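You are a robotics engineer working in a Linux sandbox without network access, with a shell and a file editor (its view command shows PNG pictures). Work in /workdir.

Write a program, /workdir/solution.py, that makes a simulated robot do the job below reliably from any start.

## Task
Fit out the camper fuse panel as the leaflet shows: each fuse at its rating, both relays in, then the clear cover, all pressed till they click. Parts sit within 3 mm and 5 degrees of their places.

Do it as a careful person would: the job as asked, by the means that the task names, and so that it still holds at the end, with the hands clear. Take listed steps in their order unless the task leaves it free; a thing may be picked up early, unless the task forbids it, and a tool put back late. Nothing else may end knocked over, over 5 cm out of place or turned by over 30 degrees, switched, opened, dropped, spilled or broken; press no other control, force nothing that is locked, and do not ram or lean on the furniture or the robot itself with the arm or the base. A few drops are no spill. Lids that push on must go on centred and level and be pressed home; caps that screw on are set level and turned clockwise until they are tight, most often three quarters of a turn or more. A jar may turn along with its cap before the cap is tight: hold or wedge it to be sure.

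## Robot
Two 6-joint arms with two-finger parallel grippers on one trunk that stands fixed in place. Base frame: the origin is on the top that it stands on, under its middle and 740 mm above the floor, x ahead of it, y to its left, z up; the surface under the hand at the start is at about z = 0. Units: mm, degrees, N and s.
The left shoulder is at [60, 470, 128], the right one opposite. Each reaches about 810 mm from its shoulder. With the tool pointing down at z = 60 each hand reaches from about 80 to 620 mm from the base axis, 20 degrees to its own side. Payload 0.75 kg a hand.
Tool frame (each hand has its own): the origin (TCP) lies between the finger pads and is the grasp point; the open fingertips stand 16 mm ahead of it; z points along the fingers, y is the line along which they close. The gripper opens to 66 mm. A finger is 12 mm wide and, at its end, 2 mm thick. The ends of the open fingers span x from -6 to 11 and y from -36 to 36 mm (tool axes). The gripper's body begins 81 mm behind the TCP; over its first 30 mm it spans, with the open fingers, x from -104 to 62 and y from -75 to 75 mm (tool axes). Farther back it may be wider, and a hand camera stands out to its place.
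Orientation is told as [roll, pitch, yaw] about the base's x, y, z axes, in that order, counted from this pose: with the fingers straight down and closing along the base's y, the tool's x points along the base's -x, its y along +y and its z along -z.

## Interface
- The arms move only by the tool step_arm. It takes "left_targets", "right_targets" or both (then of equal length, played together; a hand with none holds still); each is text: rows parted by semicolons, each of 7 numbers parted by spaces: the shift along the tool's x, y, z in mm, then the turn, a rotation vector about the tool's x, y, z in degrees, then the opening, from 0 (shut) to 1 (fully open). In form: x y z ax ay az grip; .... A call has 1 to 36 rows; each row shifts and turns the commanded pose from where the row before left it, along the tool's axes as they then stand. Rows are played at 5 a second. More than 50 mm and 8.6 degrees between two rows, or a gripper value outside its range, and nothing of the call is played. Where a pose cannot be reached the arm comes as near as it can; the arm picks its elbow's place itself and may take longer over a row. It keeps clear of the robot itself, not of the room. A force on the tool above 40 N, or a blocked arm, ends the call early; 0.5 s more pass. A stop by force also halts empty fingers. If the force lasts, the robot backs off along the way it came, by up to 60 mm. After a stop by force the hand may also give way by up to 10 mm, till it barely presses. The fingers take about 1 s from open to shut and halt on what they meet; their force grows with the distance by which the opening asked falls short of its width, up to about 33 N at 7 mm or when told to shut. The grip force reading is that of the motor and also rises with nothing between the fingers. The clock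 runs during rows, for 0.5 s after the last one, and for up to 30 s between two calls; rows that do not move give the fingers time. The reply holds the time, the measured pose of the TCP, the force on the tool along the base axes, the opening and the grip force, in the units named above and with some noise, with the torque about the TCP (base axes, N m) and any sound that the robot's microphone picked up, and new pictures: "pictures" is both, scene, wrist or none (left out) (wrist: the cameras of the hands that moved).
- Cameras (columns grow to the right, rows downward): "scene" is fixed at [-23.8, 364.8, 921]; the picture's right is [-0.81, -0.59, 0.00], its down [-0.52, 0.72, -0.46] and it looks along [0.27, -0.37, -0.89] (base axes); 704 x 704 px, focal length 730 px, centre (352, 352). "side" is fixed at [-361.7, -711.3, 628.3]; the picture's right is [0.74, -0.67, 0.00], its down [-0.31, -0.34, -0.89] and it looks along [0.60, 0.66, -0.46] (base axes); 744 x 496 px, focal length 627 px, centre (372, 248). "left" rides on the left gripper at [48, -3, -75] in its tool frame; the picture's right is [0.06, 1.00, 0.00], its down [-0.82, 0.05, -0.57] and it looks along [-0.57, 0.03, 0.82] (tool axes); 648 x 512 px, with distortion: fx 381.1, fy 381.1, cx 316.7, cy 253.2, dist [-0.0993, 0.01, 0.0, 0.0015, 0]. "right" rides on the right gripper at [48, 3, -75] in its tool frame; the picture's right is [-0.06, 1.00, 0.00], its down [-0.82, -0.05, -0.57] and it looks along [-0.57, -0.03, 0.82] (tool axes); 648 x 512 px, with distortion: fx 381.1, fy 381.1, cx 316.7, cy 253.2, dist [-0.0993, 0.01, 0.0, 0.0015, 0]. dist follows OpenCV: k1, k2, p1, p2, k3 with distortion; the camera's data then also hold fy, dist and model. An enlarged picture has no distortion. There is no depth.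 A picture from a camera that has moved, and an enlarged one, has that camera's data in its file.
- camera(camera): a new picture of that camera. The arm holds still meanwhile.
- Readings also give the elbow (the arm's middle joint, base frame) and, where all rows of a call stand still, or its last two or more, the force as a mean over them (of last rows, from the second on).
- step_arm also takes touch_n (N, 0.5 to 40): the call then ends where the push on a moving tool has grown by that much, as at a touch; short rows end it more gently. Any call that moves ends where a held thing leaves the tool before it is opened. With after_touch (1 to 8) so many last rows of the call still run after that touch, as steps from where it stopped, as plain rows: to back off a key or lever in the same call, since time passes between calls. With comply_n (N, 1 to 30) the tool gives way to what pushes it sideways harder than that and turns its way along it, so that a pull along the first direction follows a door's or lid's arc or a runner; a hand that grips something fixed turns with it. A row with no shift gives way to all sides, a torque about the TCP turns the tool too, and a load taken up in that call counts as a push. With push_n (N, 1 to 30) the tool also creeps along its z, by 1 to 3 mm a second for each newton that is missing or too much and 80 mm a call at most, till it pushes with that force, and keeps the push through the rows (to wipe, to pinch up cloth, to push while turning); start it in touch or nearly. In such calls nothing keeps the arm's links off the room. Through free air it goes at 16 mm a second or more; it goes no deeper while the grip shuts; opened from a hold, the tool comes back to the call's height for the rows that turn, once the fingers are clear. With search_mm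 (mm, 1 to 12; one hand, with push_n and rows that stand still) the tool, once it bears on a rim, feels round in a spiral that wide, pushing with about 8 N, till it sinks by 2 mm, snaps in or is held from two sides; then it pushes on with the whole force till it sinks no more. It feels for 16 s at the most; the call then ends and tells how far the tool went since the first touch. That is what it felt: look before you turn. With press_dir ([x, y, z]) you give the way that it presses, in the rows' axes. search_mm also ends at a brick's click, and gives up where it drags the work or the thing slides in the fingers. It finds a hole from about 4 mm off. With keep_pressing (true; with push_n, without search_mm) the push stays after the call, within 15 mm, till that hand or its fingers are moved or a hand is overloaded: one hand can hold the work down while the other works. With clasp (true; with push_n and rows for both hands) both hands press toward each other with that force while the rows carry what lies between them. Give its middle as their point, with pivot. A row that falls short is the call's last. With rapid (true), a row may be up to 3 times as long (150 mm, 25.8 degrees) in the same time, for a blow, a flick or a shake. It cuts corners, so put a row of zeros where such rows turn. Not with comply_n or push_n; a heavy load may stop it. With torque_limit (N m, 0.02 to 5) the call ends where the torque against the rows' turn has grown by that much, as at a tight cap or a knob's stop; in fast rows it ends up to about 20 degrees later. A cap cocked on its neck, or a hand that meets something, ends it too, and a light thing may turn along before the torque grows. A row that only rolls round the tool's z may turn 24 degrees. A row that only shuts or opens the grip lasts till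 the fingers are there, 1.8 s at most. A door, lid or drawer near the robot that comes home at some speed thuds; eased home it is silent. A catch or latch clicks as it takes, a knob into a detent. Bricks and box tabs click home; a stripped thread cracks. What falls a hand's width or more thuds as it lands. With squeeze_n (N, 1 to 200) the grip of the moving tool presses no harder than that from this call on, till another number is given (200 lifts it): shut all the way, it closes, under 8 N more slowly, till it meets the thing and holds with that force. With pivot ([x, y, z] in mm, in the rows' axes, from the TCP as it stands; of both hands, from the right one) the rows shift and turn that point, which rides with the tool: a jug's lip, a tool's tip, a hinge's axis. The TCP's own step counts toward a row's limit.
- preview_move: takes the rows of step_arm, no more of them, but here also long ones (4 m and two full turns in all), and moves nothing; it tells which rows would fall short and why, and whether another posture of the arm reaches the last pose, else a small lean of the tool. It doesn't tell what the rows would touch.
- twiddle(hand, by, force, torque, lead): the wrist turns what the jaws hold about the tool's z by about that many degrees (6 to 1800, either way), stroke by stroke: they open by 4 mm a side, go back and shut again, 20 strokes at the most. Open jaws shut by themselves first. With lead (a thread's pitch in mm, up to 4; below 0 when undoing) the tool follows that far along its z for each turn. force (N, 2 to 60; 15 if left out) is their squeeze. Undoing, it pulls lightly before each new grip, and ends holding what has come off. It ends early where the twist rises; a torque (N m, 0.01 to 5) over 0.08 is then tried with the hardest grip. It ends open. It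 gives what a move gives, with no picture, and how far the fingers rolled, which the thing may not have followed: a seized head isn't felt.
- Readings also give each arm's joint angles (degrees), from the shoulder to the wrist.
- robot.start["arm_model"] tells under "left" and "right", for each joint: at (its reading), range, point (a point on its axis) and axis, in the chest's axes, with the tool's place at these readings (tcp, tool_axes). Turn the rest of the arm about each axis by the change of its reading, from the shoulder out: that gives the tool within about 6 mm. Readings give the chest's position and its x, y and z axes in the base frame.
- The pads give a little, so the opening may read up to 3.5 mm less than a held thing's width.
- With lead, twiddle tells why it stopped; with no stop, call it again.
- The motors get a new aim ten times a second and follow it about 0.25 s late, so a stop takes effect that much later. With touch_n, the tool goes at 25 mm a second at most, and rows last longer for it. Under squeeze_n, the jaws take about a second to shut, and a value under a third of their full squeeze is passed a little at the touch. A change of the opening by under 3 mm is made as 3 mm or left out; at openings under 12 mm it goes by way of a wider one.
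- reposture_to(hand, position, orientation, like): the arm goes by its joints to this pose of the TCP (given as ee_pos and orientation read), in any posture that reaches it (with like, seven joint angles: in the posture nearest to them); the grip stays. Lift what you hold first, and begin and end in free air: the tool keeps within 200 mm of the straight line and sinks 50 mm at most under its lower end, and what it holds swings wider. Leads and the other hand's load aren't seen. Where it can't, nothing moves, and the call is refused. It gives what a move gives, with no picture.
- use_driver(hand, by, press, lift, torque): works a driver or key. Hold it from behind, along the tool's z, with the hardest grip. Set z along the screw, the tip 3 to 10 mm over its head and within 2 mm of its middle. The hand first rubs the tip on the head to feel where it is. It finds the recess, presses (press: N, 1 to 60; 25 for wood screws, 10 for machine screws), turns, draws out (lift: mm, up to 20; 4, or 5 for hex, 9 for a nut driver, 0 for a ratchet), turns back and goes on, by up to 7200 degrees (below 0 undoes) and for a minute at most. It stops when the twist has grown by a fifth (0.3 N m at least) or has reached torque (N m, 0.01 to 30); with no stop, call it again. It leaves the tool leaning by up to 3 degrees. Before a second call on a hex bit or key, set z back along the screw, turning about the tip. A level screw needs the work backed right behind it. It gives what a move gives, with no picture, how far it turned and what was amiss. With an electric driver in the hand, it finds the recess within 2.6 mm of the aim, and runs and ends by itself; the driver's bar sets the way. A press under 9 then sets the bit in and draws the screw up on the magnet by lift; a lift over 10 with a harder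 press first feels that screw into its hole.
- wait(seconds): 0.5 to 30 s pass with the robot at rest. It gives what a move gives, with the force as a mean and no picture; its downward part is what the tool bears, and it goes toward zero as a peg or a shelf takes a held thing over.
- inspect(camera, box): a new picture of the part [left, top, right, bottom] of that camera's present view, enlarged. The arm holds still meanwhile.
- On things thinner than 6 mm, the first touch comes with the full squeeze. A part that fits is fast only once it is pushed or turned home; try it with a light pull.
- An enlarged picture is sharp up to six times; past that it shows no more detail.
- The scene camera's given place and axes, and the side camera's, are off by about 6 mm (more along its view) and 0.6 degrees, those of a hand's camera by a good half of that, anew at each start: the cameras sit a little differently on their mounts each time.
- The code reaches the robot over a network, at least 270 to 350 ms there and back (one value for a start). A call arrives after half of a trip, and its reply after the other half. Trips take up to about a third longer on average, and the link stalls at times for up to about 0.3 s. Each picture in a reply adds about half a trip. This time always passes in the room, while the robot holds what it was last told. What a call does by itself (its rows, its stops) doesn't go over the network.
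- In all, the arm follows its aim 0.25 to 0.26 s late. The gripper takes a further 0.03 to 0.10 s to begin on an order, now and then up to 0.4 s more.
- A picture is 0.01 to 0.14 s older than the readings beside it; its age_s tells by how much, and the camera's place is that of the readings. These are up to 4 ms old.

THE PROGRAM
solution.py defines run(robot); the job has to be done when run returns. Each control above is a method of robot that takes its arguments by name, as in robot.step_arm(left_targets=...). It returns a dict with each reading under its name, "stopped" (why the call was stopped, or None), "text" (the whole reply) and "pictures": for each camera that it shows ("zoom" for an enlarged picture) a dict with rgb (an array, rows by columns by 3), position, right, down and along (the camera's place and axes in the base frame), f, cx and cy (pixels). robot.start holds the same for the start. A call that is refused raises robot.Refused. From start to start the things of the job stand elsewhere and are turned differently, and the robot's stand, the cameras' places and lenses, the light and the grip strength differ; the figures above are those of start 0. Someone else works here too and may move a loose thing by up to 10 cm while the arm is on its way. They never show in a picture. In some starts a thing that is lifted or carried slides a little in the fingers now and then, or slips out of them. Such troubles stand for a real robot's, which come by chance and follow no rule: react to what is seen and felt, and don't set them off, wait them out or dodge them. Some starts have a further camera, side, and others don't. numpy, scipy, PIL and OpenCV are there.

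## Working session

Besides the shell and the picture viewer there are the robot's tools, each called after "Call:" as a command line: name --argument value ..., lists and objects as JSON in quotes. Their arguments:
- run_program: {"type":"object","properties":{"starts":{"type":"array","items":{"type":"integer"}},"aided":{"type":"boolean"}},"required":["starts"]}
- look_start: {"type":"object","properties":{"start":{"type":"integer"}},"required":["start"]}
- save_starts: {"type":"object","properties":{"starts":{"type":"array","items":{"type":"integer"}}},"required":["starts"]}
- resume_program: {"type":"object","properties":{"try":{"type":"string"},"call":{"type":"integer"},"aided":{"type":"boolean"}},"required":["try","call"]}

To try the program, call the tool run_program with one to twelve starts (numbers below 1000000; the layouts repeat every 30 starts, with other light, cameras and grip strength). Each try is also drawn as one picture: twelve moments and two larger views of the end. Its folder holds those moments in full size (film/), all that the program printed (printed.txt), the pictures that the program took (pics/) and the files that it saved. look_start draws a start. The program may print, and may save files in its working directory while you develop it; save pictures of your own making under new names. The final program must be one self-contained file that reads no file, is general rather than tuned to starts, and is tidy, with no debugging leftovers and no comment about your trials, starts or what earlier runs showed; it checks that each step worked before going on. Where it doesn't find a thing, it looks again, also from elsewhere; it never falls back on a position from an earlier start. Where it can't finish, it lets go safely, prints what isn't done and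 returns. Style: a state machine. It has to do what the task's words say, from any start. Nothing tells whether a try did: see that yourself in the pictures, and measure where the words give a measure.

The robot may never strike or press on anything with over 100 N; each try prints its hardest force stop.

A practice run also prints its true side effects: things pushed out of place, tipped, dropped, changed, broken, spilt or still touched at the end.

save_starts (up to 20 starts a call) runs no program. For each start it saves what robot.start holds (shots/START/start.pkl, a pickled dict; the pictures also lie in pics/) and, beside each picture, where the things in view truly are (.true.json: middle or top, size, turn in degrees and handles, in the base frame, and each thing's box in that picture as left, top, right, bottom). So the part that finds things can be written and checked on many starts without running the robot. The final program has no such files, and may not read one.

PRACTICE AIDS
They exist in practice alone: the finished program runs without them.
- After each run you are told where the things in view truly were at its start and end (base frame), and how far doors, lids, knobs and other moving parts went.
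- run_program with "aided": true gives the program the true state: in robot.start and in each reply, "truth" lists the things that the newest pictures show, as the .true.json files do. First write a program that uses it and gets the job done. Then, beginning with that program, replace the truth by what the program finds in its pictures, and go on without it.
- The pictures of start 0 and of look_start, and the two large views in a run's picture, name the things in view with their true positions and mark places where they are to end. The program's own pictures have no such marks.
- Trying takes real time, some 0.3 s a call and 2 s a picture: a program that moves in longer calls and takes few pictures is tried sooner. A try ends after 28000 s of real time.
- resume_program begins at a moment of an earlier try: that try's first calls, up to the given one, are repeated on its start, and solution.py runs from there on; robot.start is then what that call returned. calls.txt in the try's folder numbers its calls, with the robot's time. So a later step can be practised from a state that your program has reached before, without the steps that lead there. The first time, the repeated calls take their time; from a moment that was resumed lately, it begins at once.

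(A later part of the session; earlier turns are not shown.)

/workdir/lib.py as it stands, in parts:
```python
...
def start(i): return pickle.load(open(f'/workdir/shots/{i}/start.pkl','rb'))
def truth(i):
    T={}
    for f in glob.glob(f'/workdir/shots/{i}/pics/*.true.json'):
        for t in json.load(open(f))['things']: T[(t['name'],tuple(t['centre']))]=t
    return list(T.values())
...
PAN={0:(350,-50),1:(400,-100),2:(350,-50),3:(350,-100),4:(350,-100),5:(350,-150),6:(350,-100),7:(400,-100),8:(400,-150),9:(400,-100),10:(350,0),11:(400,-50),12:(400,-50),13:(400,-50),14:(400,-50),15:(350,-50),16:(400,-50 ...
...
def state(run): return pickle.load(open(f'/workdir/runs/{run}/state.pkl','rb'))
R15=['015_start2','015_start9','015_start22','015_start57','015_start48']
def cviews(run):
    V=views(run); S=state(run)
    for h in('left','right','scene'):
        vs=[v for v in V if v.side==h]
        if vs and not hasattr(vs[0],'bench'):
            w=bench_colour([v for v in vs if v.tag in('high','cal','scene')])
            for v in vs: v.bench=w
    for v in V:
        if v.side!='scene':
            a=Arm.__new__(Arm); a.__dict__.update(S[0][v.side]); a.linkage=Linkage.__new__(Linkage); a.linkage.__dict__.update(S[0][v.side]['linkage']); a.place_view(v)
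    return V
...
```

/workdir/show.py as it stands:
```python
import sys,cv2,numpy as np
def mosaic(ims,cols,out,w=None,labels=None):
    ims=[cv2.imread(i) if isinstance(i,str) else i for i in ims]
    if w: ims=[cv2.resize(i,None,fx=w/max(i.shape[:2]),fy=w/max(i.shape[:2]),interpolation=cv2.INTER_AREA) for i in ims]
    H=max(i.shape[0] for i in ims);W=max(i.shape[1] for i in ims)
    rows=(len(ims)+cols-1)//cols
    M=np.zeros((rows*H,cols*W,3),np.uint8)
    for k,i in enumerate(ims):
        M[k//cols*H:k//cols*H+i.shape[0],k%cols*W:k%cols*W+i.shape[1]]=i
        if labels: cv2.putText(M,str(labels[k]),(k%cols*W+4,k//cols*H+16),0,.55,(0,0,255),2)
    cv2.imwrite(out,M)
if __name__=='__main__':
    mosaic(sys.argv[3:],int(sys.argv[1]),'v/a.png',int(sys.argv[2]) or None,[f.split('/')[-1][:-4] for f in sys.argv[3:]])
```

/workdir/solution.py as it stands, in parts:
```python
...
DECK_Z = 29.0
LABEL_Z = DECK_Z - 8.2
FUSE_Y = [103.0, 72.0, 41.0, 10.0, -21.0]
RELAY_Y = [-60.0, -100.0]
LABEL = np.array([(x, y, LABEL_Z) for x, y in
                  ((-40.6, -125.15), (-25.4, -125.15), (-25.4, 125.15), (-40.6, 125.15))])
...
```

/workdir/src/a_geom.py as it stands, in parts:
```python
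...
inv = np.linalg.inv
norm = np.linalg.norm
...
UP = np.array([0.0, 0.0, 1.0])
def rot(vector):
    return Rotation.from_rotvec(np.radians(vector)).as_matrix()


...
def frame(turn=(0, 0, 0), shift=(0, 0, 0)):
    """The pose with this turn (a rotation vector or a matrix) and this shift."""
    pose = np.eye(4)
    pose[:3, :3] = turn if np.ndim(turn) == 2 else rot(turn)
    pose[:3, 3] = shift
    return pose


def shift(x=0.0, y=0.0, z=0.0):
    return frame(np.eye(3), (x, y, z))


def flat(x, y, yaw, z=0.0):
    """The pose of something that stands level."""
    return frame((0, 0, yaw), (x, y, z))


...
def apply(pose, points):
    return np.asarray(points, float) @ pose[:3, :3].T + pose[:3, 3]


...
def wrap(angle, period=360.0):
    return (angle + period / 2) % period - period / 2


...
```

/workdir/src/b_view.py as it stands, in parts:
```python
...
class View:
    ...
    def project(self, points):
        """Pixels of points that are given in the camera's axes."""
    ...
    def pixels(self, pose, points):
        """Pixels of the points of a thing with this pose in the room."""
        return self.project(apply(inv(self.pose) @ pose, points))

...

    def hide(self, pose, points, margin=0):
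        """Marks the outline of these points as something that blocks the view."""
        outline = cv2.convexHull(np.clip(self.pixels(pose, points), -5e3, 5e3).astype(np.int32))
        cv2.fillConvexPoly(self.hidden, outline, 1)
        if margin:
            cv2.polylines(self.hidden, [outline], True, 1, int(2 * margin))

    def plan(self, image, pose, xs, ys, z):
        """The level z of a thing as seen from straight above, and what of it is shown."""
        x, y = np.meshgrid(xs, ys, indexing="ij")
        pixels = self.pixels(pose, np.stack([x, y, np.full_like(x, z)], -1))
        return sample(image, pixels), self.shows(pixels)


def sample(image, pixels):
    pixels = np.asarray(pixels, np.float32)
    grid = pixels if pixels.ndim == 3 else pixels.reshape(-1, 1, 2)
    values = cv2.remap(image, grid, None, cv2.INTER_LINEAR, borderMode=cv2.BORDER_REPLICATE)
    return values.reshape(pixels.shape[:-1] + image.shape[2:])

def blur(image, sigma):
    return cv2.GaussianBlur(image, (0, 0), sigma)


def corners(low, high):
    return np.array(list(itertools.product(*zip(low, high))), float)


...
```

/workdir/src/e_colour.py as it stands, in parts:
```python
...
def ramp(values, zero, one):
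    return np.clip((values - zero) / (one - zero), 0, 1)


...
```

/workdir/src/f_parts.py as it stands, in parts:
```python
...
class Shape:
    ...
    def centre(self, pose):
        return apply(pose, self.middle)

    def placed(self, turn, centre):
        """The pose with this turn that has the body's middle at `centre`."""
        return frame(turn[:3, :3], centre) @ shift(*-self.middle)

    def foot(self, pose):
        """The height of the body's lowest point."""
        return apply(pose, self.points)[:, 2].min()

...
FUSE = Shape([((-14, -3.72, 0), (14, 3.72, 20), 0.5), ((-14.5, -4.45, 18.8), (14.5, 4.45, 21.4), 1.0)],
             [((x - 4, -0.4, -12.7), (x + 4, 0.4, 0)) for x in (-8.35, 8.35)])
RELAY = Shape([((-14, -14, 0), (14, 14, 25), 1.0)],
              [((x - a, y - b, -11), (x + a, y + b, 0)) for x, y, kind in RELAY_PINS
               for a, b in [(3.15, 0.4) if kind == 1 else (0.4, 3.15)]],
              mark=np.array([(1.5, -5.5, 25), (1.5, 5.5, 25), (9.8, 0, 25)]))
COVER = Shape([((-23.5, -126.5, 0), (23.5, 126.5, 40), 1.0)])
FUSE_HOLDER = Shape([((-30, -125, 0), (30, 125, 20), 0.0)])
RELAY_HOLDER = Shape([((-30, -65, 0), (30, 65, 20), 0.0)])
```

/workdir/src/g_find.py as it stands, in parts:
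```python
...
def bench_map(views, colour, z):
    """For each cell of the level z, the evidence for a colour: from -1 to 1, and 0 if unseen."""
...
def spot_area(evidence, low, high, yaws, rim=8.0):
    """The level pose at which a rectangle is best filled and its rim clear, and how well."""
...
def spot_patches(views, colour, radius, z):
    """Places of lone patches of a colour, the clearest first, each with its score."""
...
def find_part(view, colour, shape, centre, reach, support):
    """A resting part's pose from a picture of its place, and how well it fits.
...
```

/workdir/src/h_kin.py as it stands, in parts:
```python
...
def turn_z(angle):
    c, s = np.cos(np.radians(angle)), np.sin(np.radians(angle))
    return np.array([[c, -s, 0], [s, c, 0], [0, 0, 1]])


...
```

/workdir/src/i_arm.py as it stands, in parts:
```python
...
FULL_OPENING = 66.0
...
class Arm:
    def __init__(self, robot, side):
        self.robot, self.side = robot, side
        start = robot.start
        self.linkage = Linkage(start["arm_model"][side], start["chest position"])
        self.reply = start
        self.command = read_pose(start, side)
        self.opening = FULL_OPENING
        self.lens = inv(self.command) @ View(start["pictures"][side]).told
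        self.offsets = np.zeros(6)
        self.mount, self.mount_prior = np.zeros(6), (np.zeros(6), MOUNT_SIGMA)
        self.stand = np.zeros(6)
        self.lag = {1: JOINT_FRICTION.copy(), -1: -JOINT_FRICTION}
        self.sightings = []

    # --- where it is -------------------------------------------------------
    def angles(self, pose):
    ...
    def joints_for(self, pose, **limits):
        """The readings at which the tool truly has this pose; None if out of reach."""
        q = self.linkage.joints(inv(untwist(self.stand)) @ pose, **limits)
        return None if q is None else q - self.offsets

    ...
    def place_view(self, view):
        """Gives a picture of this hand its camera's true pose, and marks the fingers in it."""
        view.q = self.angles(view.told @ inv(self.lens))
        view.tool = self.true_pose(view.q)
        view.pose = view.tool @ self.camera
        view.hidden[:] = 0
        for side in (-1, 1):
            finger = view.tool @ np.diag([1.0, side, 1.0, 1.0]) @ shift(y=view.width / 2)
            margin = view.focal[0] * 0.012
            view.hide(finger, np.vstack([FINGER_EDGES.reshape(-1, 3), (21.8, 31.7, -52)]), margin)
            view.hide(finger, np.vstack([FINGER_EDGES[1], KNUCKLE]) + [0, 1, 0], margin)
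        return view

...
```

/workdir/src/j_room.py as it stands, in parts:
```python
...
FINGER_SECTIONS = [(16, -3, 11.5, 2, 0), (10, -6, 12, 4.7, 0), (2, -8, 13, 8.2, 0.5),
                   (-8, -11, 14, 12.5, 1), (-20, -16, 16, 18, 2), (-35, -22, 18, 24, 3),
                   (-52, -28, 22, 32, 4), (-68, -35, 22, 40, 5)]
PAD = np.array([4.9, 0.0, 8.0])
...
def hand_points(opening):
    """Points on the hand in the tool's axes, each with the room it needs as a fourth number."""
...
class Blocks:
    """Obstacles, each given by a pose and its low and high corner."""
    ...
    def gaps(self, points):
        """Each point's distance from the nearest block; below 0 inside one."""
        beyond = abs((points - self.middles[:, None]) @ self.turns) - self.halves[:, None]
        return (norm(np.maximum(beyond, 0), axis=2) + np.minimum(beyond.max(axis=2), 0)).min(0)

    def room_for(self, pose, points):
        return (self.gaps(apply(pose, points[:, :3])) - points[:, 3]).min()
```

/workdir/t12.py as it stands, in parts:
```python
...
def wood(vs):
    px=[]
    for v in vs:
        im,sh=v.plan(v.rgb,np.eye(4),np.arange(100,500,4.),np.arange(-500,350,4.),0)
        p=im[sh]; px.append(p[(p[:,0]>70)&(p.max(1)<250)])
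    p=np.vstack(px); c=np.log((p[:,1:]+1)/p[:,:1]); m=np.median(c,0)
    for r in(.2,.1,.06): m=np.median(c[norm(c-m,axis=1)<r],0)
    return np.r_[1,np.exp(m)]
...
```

```bash
cd /workdir; sed -i 's/COVER = Shape(\[((-23.5, -126.5, 0), (23.5, 126.5, 40), 1.0)\])/COVER = Shape([((-23.1, -126.1, 0), (23.1, 126.1, 40), 1.0)])/' src/f_parts.py
cat >> src/f_parts.py <<'E'
# The leaflet stands as a tent; its origin is the middle of its front foot.
LEAFLET_POINTS = np.array([(x, y, z) for y in (-212, 212) for x, z in ((0, 0), (193, 0), (133, 265))])
LEAFLET_SLOPE = frame((0, 26.6, 0))
PANEL_BOXES = [((-42, -131, 0), (28, 131, LABEL_Z)), ((-20, -123, 0), (20, 123, DECK_Z)),
               ((28, -30, 0), (42, 112, 15)), ((-13, -152, 0), (13, 152, 8))]


class Part:
    """Something to be fitted; `seat` is its pose in the panel's axes when it is home."""

    def __init__(self, name, colour, shape, seat):
        self.name, self.colour, self.shape, self.seat = name, colour, shape, seat
        self.pose = None
        self.rough = True
        self.fitted = False
        self.other_places = []


def parts_in_order():
    """The leaflet's steps: 30, 50, 20, 60 and 40 A along the row, the relays, the cover."""
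    ratings = [(30, "green"), (50, "red"), (20, "yellow"), (60, "blue"), (40, "orange")]
    fuses = [Part(f"{amps} A fuse", colour, FUSE, shift(0, y, DECK_Z))
             for (amps, colour), y in zip(ratings, FUSE_Y)]
    relays = [Part(f"{nth} relay", "grey", RELAY, shift(0, y, DECK_Z))
              for nth, y in zip(("first", "second"), RELAY_Y)]
    return fuses + relays + [Part("cover", "clear", COVER, shift(z=LABEL_Z))]
E
cat > src/k_bench.py <<'E'

# ---------------------------------------------------------------------------
# What is known of the bench
# ---------------------------------------------------------------------------
class Bench:
    def __init__(self, arms):
        self.panel = self.leaflet = self.wood = None
        self.holders = []
        self.parts = parts_in_order()
        self.spare = Part("spare fuse", "purple", FUSE, None)
        self.robot_blocks = [(np.eye(4), (-48, -48, 0), (48, 48, 75)),
                             (np.eye(4), (-25, -25, 0), (25, 25, 1000))]
        self.robot_blocks += [(shift(*arm.linkage.shoulder[:2]), (-110, -105, 0), (105, 105, 25))
                              for arm in arms]

    def blocks(self, without=None):
        found = [(np.eye(4), (-2000, -2000, -200), (2000, 2000, 0))] + self.robot_blocks
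        if self.panel is not None:
            found += [(self.panel, low, high) for low, high in PANEL_BOXES]
        if self.leaflet is not None:
            found += [(self.leaflet @ LEAFLET_SLOPE, (-4, -218, 0), (10, 218, 302)),
                      (self.leaflet, (110, -218, 0), (200, 218, 215))]
        found += [(pose, shape.low, shape.high) for shape, pose in self.holders]
        for part in self.parts + [self.spare]:
            if part is without or part.pose is None:
                continue
            shape = part.shape
            if part.rough and shape is not COVER:
                half = 11 if shape is FUSE else 20
                found.append((flat(*part.pose[:2, 3], 0), (-half, -half, 0), (half, half, 44)))
            else:
                found.append((part.pose, shape.all_points.min(axis=0), shape.high))
        return Blocks(found)

    def support(self, point):
        """The height of the bench, a holder or the panel under a point."""
        tops = [(self.panel, low, high) for low, high in PANEL_BOXES[:2]]
        tops += [(pose, shape.low, shape.high) for shape, pose in self.holders]
        heights = [0.0]
        for pose, low, high in tops:
            local = apply(inv(pose), point)[:2]
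            if (local > low[:2]).all() and (local < high[:2]).all():
                heights.append(high[2])
        return max(heights)

    def is_bare(self, points):
        """Whether bare wood was seen under all these points."""
        rows, columns = np.rint((points[:, :2] - [MAP_X[0], MAP_Y[0]]) / CELL).astype(int).T
        inside = (rows >= 0) & (rows < len(MAP_X)) & (columns >= 0) & (columns < len(MAP_Y))
        return inside.all() and self.wood[rows, columns].min() > 0

    def find_leaflet(self, views):
        score, pose = spot_area(bench_map(views, "white", 0), np.array([0, -212]),
                                np.array([30, 212]), range(-42, 43, 3))
        if score > 0.25:
            self.leaflet = pose

    def read(self, views):
        """Finds where the loose things are in pictures that together show the bench."""
        for view in views:
            for pose, low, high in self.robot_blocks[:1] + self.robot_blocks[2:]:
                view.hide(pose, corners(low, high), 3)
            view.hide(self.panel, LABEL, 4)
            for part in self.parts:
                if part.fitted:
                    view.hide(part.pose, part.shape.points, 4)
        self.find_leaflet(views)
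        for view in views:
            if self.leaflet is not None:
                view.hide(self.leaflet, LEAFLET_POINTS, 8)
        self.wood = blur(bench_map(views, "wood", 0), 2)
        self.find_holders(views)
        self.find_loose_parts(views)

    def find_holders(self, views):
        brown = bench_map(views, "brown", 18)
        cells = np.stack(np.meshgrid(MAP_X, MAP_Y, [10.0], indexing="ij"), -1).reshape(-1, 3)
        self.holders = []
        for shape in (FUSE_HOLDER, RELAY_HOLDER):
            score, pose = spot_area(brown, shape.low[:2], shape.high[:2], range(0, 180, 3))
            if score > 0.3:
                self.holders.append((shape, pose))
                covered = Blocks([(pose, shape.low, shape.high)]).gaps(cells) < 5
                brown[covered.reshape(brown.shape)] = -1

    def find_loose_parts(self, views):
        cover = self.parts[-1]
        if not cover.fitted:
            score, pose = spot_area(bench_map(views, "clear", 20), COVER.low[:2], COVER.high[:2],
                                    range(0, 180, 3))
            cover.pose, cover.rough = pose if score > 0.25 else None, True
        loose = [part for part in self.parts[:-1] + [self.spare] if not part.fitted]
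        for colour in dict.fromkeys(part.colour for part in loose):
            alike = [part for part in loose if part.colour == colour]
            if colour == "grey":
                views = [view.without(cover.pose, COVER.points) for view in views]
            places = spot_patches(views, colour, *((12, 18) if colour == "grey" else (8, 30)))
            places = [place for _, place in sorted(places, key=lambda item: -self.odds(*item))]
            for part in alike:
                part.rough = True
                part.pose = part.shape.placed(np.eye(4), places.pop(0)) if places else None
            for part in alike:
                part.other_places = places[:3]

    def odds(self, score, place):
        """Things far from the panel are less likely to belong to the job."""
        return score / (1 + (norm(place[:2] - self.panel[:2, 3]) / 330) ** 6)
E
cat > src/l_plan.py <<'E'

# ---------------------------------------------------------------------------
# Choosing an arm and a grip, and a place to set a part down if one grip can't do
# ---------------------------------------------------------------------------
STEEPEST = 56.0
STAND_OFF = 35.0
PROUD = 5.0


class Grip:
    """`hold` is the part's pose in the tool's axes."""

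    def __init__(self, hold, width, cost):
        self.hold, self.width, self.cost = hold, width, cost
        self.opening = int(min(width + 14, FULL_OPENING))

    def tool(self, pose):
        return pose @ inv(self.hold)


@functools.lru_cache(maxsize=None)
def grips_for(shape, up):
    """The grips on a shape that rests with `up`, in its own axes, pointing up."""
    up = np.array(up) / norm(up)
    lowest = (shape.points @ up).min()
    tips = np.array([(x, 0, 16) for x in FINGER_SECTIONS[0][1:3]])
    angles = (0, 10, 20) if shape is COVER else (0, 10, 20, 28, 35, 45, 55, 70, 90, 135, 145, 180)
    found = []
    for axis, angle, flip in itertools.product((0, 1), {*angles, *(-a for a in angles)}, (1, -1)):
        closing = flip * np.eye(3)[axis]
        ahead = rot(angle * np.eye(3)[axis]) @ -UP
        width = shape.size[axis]
        if (width > FULL_OPENING - 10 or abs(closing @ up) > 0.5
                or -ahead @ up < np.cos(np.radians(STEEPEST))):
            continue
        turn = np.c_[np.cross(closing, ahead), closing, ahead]
        for along in (0, -30, 30) if shape is COVER else (0,):
            pad = np.array([0, along, shape.high[2] - {FUSE: 8, RELAY: 12, COVER: 13}[shape]])
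            tool = frame(turn, pad) @ shift(*-PAD)
            raised = max(0.0, lowest + 0.8 - (apply(tool, tips) @ up).min())
            cost = abs(along) / 40 + (3 if width < 15 else 0) + (0.3 if axis else 0)
            found.append(Grip(inv(shift(*(raised * up)) @ tool), width, cost))
    return found


def lean_of(tool):
    return np.degrees(np.arccos(np.clip(-tool[2, 2], -1, 1)))


def awkwardness(arm, tool):
    """How badly a tool pose suits an arm; infinite if it is out of reach."""
    q = arm.joints_for(tool, margin=7, longest=592)
    if q is None or q[4] < 14:
        return np.inf
    return ramp(q[2], 50, 30) + ramp(q[4], 35, 14) + (lean_of(tool) / 40) ** 2


def strain(arm, tool, opening, blocks):
    """The cost of working at a tool pose, with the ways to it from above and from behind."""
    if lean_of(tool) > STEEPEST + 1:
        return np.inf
    cost = awkwardness(arm, tool)
    if cost < np.inf:
        cost = max(cost, awkwardness(arm, shift(z=STAND_OFF) @ tool),
                   awkwardness(arm, tool @ shift(z=-STAND_OFF)))
    if cost < np.inf:
        room = min(blocks.room_for(tool @ shift(z=-back), hand_points(opening)) for back in (0, 12))
        cost += 0 if room > 0 else 3 - 2 * room if room > -2.5 else np.inf
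    return cost


class Plan:
    """Which arm takes a part how, and the pose to which it brings it."""

    def __init__(self, cost=np.inf, arm=None, grip=None, target=None):
        self.cost, self.arm, self.grip, self.target = cost, arm, grip, target
        self.final = False


class Planner:
    def __init__(self, bench, arms, active, part):
        self.bench, self.arms, self.active, self.part = bench, arms, active, part
        self.shape = part.shape
        self.blocks = bench.blocks(without=part)
        self.goals = [shift(z=PROUD) @ bench.panel @ part.seat @ twin for twin in self.shape.twins]
        self.endings = {}

    def grips(self, pose):
        return grips_for(self.shape, tuple(pose[2, :3].round(1)))

    def strain(self, arm, grip, pose):
        return strain(arm, grip.tool(pose), grip.opening, self.blocks)

    def ending(self, arm, grip):
        if (arm, grip) not in self.endings:
            self.endings[arm, grip] = min(((self.strain(arm, grip, goal), goal) for goal in self.goals),
                                          key=lambda item: item[0])
        return self.endings[arm, grip]

    def direct(self, pose):
        """The best way from this pose into the panel with one grip."""
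        best = Plan()
        for arm, grip in itertools.product(self.arms, self.grips(pose)):
            cost, goal = self.ending(arm, grip)
            cost += grip.cost + (0 if arm is self.active else 0.4)
            if cost < best.cost:
                cost += self.strain(arm, grip, pose)
                if cost < best.cost:
                    best = Plan(cost, arm, grip, goal)
        best.final = True
        return best

    def prospect(self, pose):
        """The cost of going on from this pose: into the panel, or else toward standing it up."""
        cost = self.direct(pose).cost
        if cost == np.inf and self.shape is RELAY and abs(pose[2, 2]) < 0.5:
            cost = 6 + min([self.strain(arm, grip, pose) for arm in self.arms
                            for grip in self.grips(pose) if grip.hold[2, 2] < -0.5], default=np.inf)
        return cost

    def stations(self):
        """For each of some bare places, nearest first, the poses in which the part could rest."""
        shape, here = self.shape, self.shape.centre(self.part.pose)
        rests = {FUSE: [frame((90, 0, 0)), frame((-90, 0, 0))], COVER: [np.eye(4)],
                 RELAY: [np.eye(4)] + [frame(turn) for turn in
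                                       ((90, 0, 0), (-90, 0, 0), (0, 90, 0), (0, -90, 0))]}[shape]
        ring = apply(np.eye(4), [turn_z(yaw)[:, 0] * r for yaw in range(0, 360, 30) for r in (0, 32)])
        places = [np.array([x, y, 0.0]) for x in range(140, 480, 40) for y in range(-480, 340, 40)]
        for place in sorted(places, key=lambda place: norm(place - here)):
            if self.bench.is_bare(place + ring) and self.blocks.gaps(place + ring + 15 * UP).min() > 12:
                poses = [shape.placed(flat(0, 0, yaw) @ rest, place)
                         for rest in rests for yaw in range(0, 360, 30)]
                yield [shift(z=-apply(pose, shape.all_points)[:, 2].min()) @ pose for pose in poses]

    def plan(self):
        pose = self.part.pose
        best = self.direct(pose)
        if best.cost < GOOD_ENOUGH:
            return best
        picks = [(self.strain(arm, grip, pose) + grip.cost, arm, grip)
                 for arm in self.arms for grip in self.grips(pose)]
        picks = sorted((pick for pick in picks if pick[0] < np.inf), key=lambda pick: pick[0])
        for tried, station in enumerate(self.stations()):
            if not picks or tried > 40 or (tried > 8 and best.cost < GOOD_ENOUGH + 3):
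                break
            for rest in station:
                onward = 1.5 + self.prospect(rest)
                for cost, arm, grip in picks:
                    if cost + onward < best.cost:
                        cost += onward + self.strain(arm, grip, shift(z=2) @ rest)
                        if cost < best.cost:
                            best = Plan(cost, arm, grip, rest)
        return best if best.cost < np.inf else None
E
sed -i 's/^PROUD = 5.0/PROUD = 5.0\nGOOD_ENOUGH = 4.0/' src/l_plan.py
python - <<'E'
s=open('/workdir/src/b_view.py').read()
s=s.replace('''    def hide(self, pose, points, margin=0):
        """Marks the outline of these points as something that blocks the view."""
        outline = cv2.convexHull(np.clip(self.pixels(pose, points), -5e3, 5e3).astype(np.int32))
        cv2.fillConvexPoly(self.hidden, outline, 1)
        if margin:
            cv2.polylines(self.hidden, [outline], True, 1, int(2 * margin))
''','''    def hide(self, pose, points, margin=0):
        """Marks the hull of these points as something that blocks the view."""
        points = apply(inv(self.pose) @ pose, points)
        shares = np.linspace(0, 0.5, 9)[:, None, None, None]
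        points = (points + shares * (points[:, None] - points)).reshape(-1, 3)
        points = points[(points[:, 2] > 5) & (norm(points[:, :2], axis=1) < 1.9 * points[:, 2])]
        if len(points) > 2:
            outline = cv2.convexHull(np.rint(self.project(points)).astype(np.int32))
            cv2.fillConvexPoly(self.hidden, outline, 1)
            cv2.polylines(self.hidden, [outline], True, 1, int(2 * margin) + 1)

    def without(self, pose, points):
        """A copy in which a thing is hidden, if its pose is known."""
        view = copy.copy(self)
        view.hidden = self.hidden.copy()
        if pose is not None:
            view.hide(pose, points, 3)
        return view
''')
open('/workdir/src/b_view.py','w').write(s)
s=open('/workdir/src/i_arm.py').read()
s=s.replace("        self.sightings = []\n","        self.sightings = []\n        self.bench_colour = WOOD\n").replace("        view.pose = view.tool @ self.camera\n","        view.pose, view.bench = view.tool @ self.camera, self.bench_colour\n")
open('/workdir/src/i_arm.py','w').write(s)
s=open('/workdir/lib.py').read()
s=s.replace("a.place_view(v)","a.bench_colour=v.bench; a.place_view(v)")
s+='''
class FakeRobot:
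    def __init__(s,i): s.start=start(i)
def truebench(i):
    r=FakeRobot(i); A=[Arm(r,h) for h in('left','right')]; B=Bench(A); T=truth(i); B.panel=flat(*PAN[i],0)
    g=lambda n:[t for t in T if n in t['name']]
    t=g('leaflet')[0]; B.leaflet=flat(*t['centre'][:2],t['yaw']+90)@shift(-96.5)
    B.holders=[(sh,flat(*t['centre'][:2],t['yaw']+90)) for n,sh in(('fuse holder',FUSE_HOLDER),('relay holder',RELAY_HOLDER)) for t in g(n)]
    rel=g('cube')
    for p in B.parts+[B.spare]:
        p.rough=False
        if p.shape is FUSE: t=g(p.colour)[0]; p.pose=flat(*t['centre'][:2],t['yaw']+90,20)
        elif p.shape is COVER: t=g('cover')[0]; p.pose=flat(*t['centre'][:2],t['yaw']+90)
        else:
            t=rel.pop(0); p.pose=shift(*t['centre'])@flat(0,0,t['yaw']+90)@(frame((-90,0,0)) if t['tilt'] else np.eye(4))@shift(z=-7)
    B.wood=np.ones((len(MAP_X),len(MAP_Y)))
    return A,B
'''
open('/workdir/lib.py','w').write(s)
E
cat > t18.py <<'E'
from lib import *
for r in R15[:2]:
    V=cviews(r); T=state(r)[1]['T']
    for v,t in zip([v for v in V if v.tag=='relayz'],[t for t in T if 'cube' in t['name']]):
        P,q=find_part(v,'grey',RELAY,np.array(t['centre']),25,lambda p:0); print('zaxis yaw - truth',wrap(np.degrees(np.arctan2(P[1,2],P[0,2]))-t['yaw']))
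A,B=truebench(2); P=B.parts[5].pose; t=[t for t in truth(2) if 'cube' in t['name']][0]; print(wrap(np.degrees(np.arctan2(P[1,2],P[0,2]))-t['yaw']),P[2,:3])
E
python t18.py
```

```text
zaxis yaw - truth 177.2739088063796
zaxis yaw - truth 177.28805855995563
zaxis yaw - truth 178.70623114224168
zaxis yaw - truth 177.47152879576896
-180.0 [ 0. -1.  0.]
```

```bash
cd /workdir; cat > t19.py <<'E'
from lib import *
def desc(p,part):
    T=p.grip.tool(part.pose); U=p.grip.tool(p.target)
    sg=lambda T:int(round(lean_of(T)*np.sign(-T[2,0]+1e-6)))
    return f"{p.arm.side[0]}{sg(T)}>{sg(U)}:{p.cost:.1f}"+('' if p.final else ('S' if p.target[2,2]>.9 else 'L')+str(p.target[:2,3].round().astype(int)))
for i in (map(int,sys.argv[1:]) if sys.argv[1:] else range(30)):
    A,B=truebench(i); act=A[0]; s=f'{i}: '; t0=time.time()
    for part in B.parts:
        for k in range(4):
            p=Planner(B,A,act,part).plan()
            if p is None: s+='NONE '; break
            s+=desc(p,part)+' '; act=p.arm; part.pose=p.target
            if p.final: break
        part.pose=B.panel@part.seat; s+='| '
    print(s,round(time.time()-t0,1))
E
python t19.py
```

```text
0: l0>0:0.0 | l0>0:0.0 | l-10>-10:0.1 | l-10>-10:0.2 | r0>0:0.4 | l45>-45:4.0S[220  40] r0>0:0.4 | r0>0:10.2L[ 174 -229] r-35>55:2.7 | r0>0:0.0 |  14.2
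1: l-10>-10:0.1 | l20>20:0.5 | r-20>-20:0.9 | r-28>-28:1.4 | r0>0:0.0 | l0>0:4.2L[134  11] r-35>55:3.1 | r55>-35:2.7 | r0>0:0.0 |  3.7
2: l0>0:0.0 | l0>0:0.0 | l-10>-10:0.1 | l-10>-10:0.2 | l-20>-20:0.5 | r45>-45:2.9 | r0>0:4.2L[ 191 -286] r55>-35:2.7 | r0>0:0.0 |  2.5
3: l0>0:0.0 | l-10>-10:0.1 | l-20>-20:0.5 | l-20>-20:0.9 | r-10>-10:0.7 | l0>0:4.0L[174 -29] r45>-45:2.9 | r45>-45:9.8 | r0>0:0.0 |  13.5
4: l0>0:0.0 | l-10>-10:0.1 | l-20>-20:0.5 | l-20>-20:0.9 | r0>0:0.4 | r45>-45:4.6S[ 140 -160] r0>0:0.0 | r0>0:4.2L[ 134 -149] r-35>55:2.7 | r10>10:0.1 |  5.6
5: l-10>-10:0.4 | r0>0:0.4 | r-20>-20:0.5 | r-28>-28:1.1 | r0>0:0.0 | r0>0:4.2L[134  11] r-35>55:2.7 | r0>0:4.0L[ 146 -251] r45>-45:2.5 | r0>0:0.0 |  6.0
6: l0>0:0.0 | l10>10:0.1 | l-20>-20:0.5 | l-20>-20:0.9 | r0>0:0.4 | r45>-45:2.5 | r45>-45:4.0S[ 180 -280] r0>0:0.0 | r0>0:0.0 |  2.7
7: l-10>-10:0.1 | l20>20:0.5 | l-20>-20:0.9 | l-28>-28:1.5 | r0>0:0.4 | r0>0:9.5L[ 186 -171] r55>-35:2.7 | r45>-45:4.0S[140 -80] r0>0:0.0 | r0>0:0.0 |  16.8
8: r0>0:0.4 | r0>0:0.0 | r-10>-10:0.1 | r-20>-20:0.5 | r0>0:0.0 | r45>-45:4.0S[ 140 -240] r0>0:0.0 | r0>0:4.2L[ 174 -189] r-35>55:2.7 | r0>0:0.0 |  7.2
9: l-10>-10:0.1 | l20>20:0.5 | r10>10:0.7 | r20>20:0.8 | r0>0:0.0 | r45>-45:4.0S[300 -40] r0>0:0.0 | r0>0:4.2L[ 254 -309] r-35>55:2.7 | r0>0:0.0 |  7.2
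10: l0>0:0.0 | l0>0:0.0 | l0>0:0.0 | l0>0:0.0 | l-10>-10:0.1 | r0>0:4.4L[129 -86] r45>-45:2.5 | r0>0:4.0L[ 266 -211] r45>-45:2.5 | r0>0:0.0 |  8.3
11: l0>0:0.0 | l10>10:0.1 | l-10>-10:0.3 | l-20>-20:0.5 | r0>0:0.4 | l0>0:4.0L[254  11] r45>-45:2.9 | r45>-45:4.0S[ 220 -240] r0>0:0.0 | r0>0:0.0 |  6.4
12: l0>0:0.0 | l10>10:0.1 | l-10>-10:0.3 | l-20>-20:0.5 | r-20>-20:0.9 | r0>0:4.0L[ 180 -212] r45>-45:2.5 | r0>0:4.2L[ 254 -309] r-35>55:2.7 | r0>0:0.0 |  5.3
13: l0>0:0.0 | l-10>-10:0.1 | l-10>-10:0.3 | l-20>-20:0.5 | l-28>-28:1.0 | r-35>55:3.1 | r45>-45:2.5 | r0>0:0.0 |  0.5
14: l0>0:0.0 | l-10>-10:0.1 | l-10>-10:0.3 | l-20>-20:0.5 | r-10>-10:0.5 | r-35>55:2.9 | r0>0:4.2L[ 454 -349] r-35>55:2.7 | r0>0:0.0 |  2.7
15: l0>0:0.0 | l0>0:0.0 | l-10>-10:0.1 | l-10>-10:0.2 | l-20>-20:0.5 | r45>-45:2.9 | r0>0:4.2L[ 151 -114] r55>-35:2.7 | r0>0:0.0 |  3.4
16: l0>0:0.0 | l-10>-10:0.1 | l-10>-10:0.3 | l-20>-20:0.5 | r-10>-10:0.8 | r45>-45:2.5 | r0>0:4.0L[ 180 -132] r45>-45:2.5 | r0>0:0.0 |  3.4
17: l0>0:0.0 | l0>0:0.0 | l0>0:0.0 | l-10>-10:0.1 | l-20>-20:0.5 | r0>0:4.6L[191 -74] r55>-35:2.7 | r0>0:4.0L[ 346 -211] r45>-45:2.5 | r-10>-10:0.1 |  6.7
18: l-10>-10:0.1 | l20>20:0.5 | l-20>-20:1.0 | l-28>-28:1.5 | r-20>-20:0.9 | r45>-45:2.5 | r35>-55:3.3 | r0>0:0.0 |  0.5
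19: l0>0:0.0 | l0>0:0.0 | l-10>-10:0.1 | l-10>-10:0.2 | l-20>-20:0.5 | r45>-45:4.4S[ 140 -240] r0>0:0.0 | r0>0:4.0L[ 306 -251] r45>-45:2.5 | r0>0:0.0 |  6.5
20: l0>0:0.0 | l0>0:0.0 | l0>0:0.0 | l-10>-10:0.1 | l-20>-20:0.5 | r45>-45:4.4S[ 180 -240] r0>0:0.0 | r45>-45:2.5 | r-10>-10:0.1 |  3.7
21: l0>0:0.0 | l-10>-10:0.1 | l-10>-10:0.3 | l-20>-20:0.5 | r-20>-20:0.9 | r55>-35:2.7 | r45>-45:4.0S[ 220 -240] r0>0:0.0 | r0>0:0.0 |  2.9
22: l0>0:0.0 | l-10>-10:0.1 | l-10>-10:0.3 | l-20>-20:0.5 | r10>10:0.5 | r45>45:7.2L[ 174 -189] r-35>55:2.7 | r0>0:0.0 | r0>0:0.0 |  13.2
23: r0>0:0.4 | r0>0:0.0 | r20>20:0.6 | r28>28:1.4 | r0>0:0.0 | r45>-45:4.0S[ 220 -120] r0>0:0.0 | r45>-45:4.0S[ 140 -240] r0>0:0.0 | r0>0:0.0 |  6.4
24: l-10>-10:0.1 | l20>20:0.5 | l-20>-20:1.0 | l-28>-28:1.5 | r20>20:1.1 | r0>0:4.2L[311 -86] r55>-35:2.7 | NONE | r0>0:0.0 |  3.1
25: l0>0:0.0 | l-10>-10:0.1 | l-10>-10:0.3 | l-20>-20:0.5 | r-20>-20:0.9 | r0>0:4.2L[ 174 -149] r-35>55:2.7 | r45>-45:4.0S[ 220 -240] r0>0:0.0 | r0>0:0.0 |  6.2
26: l0>0:0.0 | l0>0:0.0 | l0>0:0.0 | l-10>-10:0.1 | l-20>-20:0.5 | l0>0:4.4L[312  40] r45>-45:2.9 | r0>0:4.0L[ 346 -211] r45>-45:2.5 | r-10>-10:0.1 |  5.8
27: l0>0:0.0 | l0>0:0.0 | l0>0:0.0 | l-10>-10:0.1 | l-20>-20:0.5 | r0>0:4.9L[ 191 -114] r55>-35:2.7 | NONE | r-10>-10:0.1 |  5.7
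28: l-10>-10:0.1 | l20>20:0.5 | r20>20:0.9 | r28>28:1.0 | r0>0:0.0 | r0>0:4.2L[272 -40] r-35>55:2.7 | r0>0:4.2L[ 174 -149] r-35>55:2.7 | r0>0:0.0 |  6.2
29: l0>0:0.0 | l-10>-10:0.1 | l-10>-10:0.3 | l-20>-20:0.5 | r-20>-20:0.9 | l0>0:4.2L[174  91] r-35>55:3.1 | r35>-55:2.7 | r0>0:0.0 |  4.2
```

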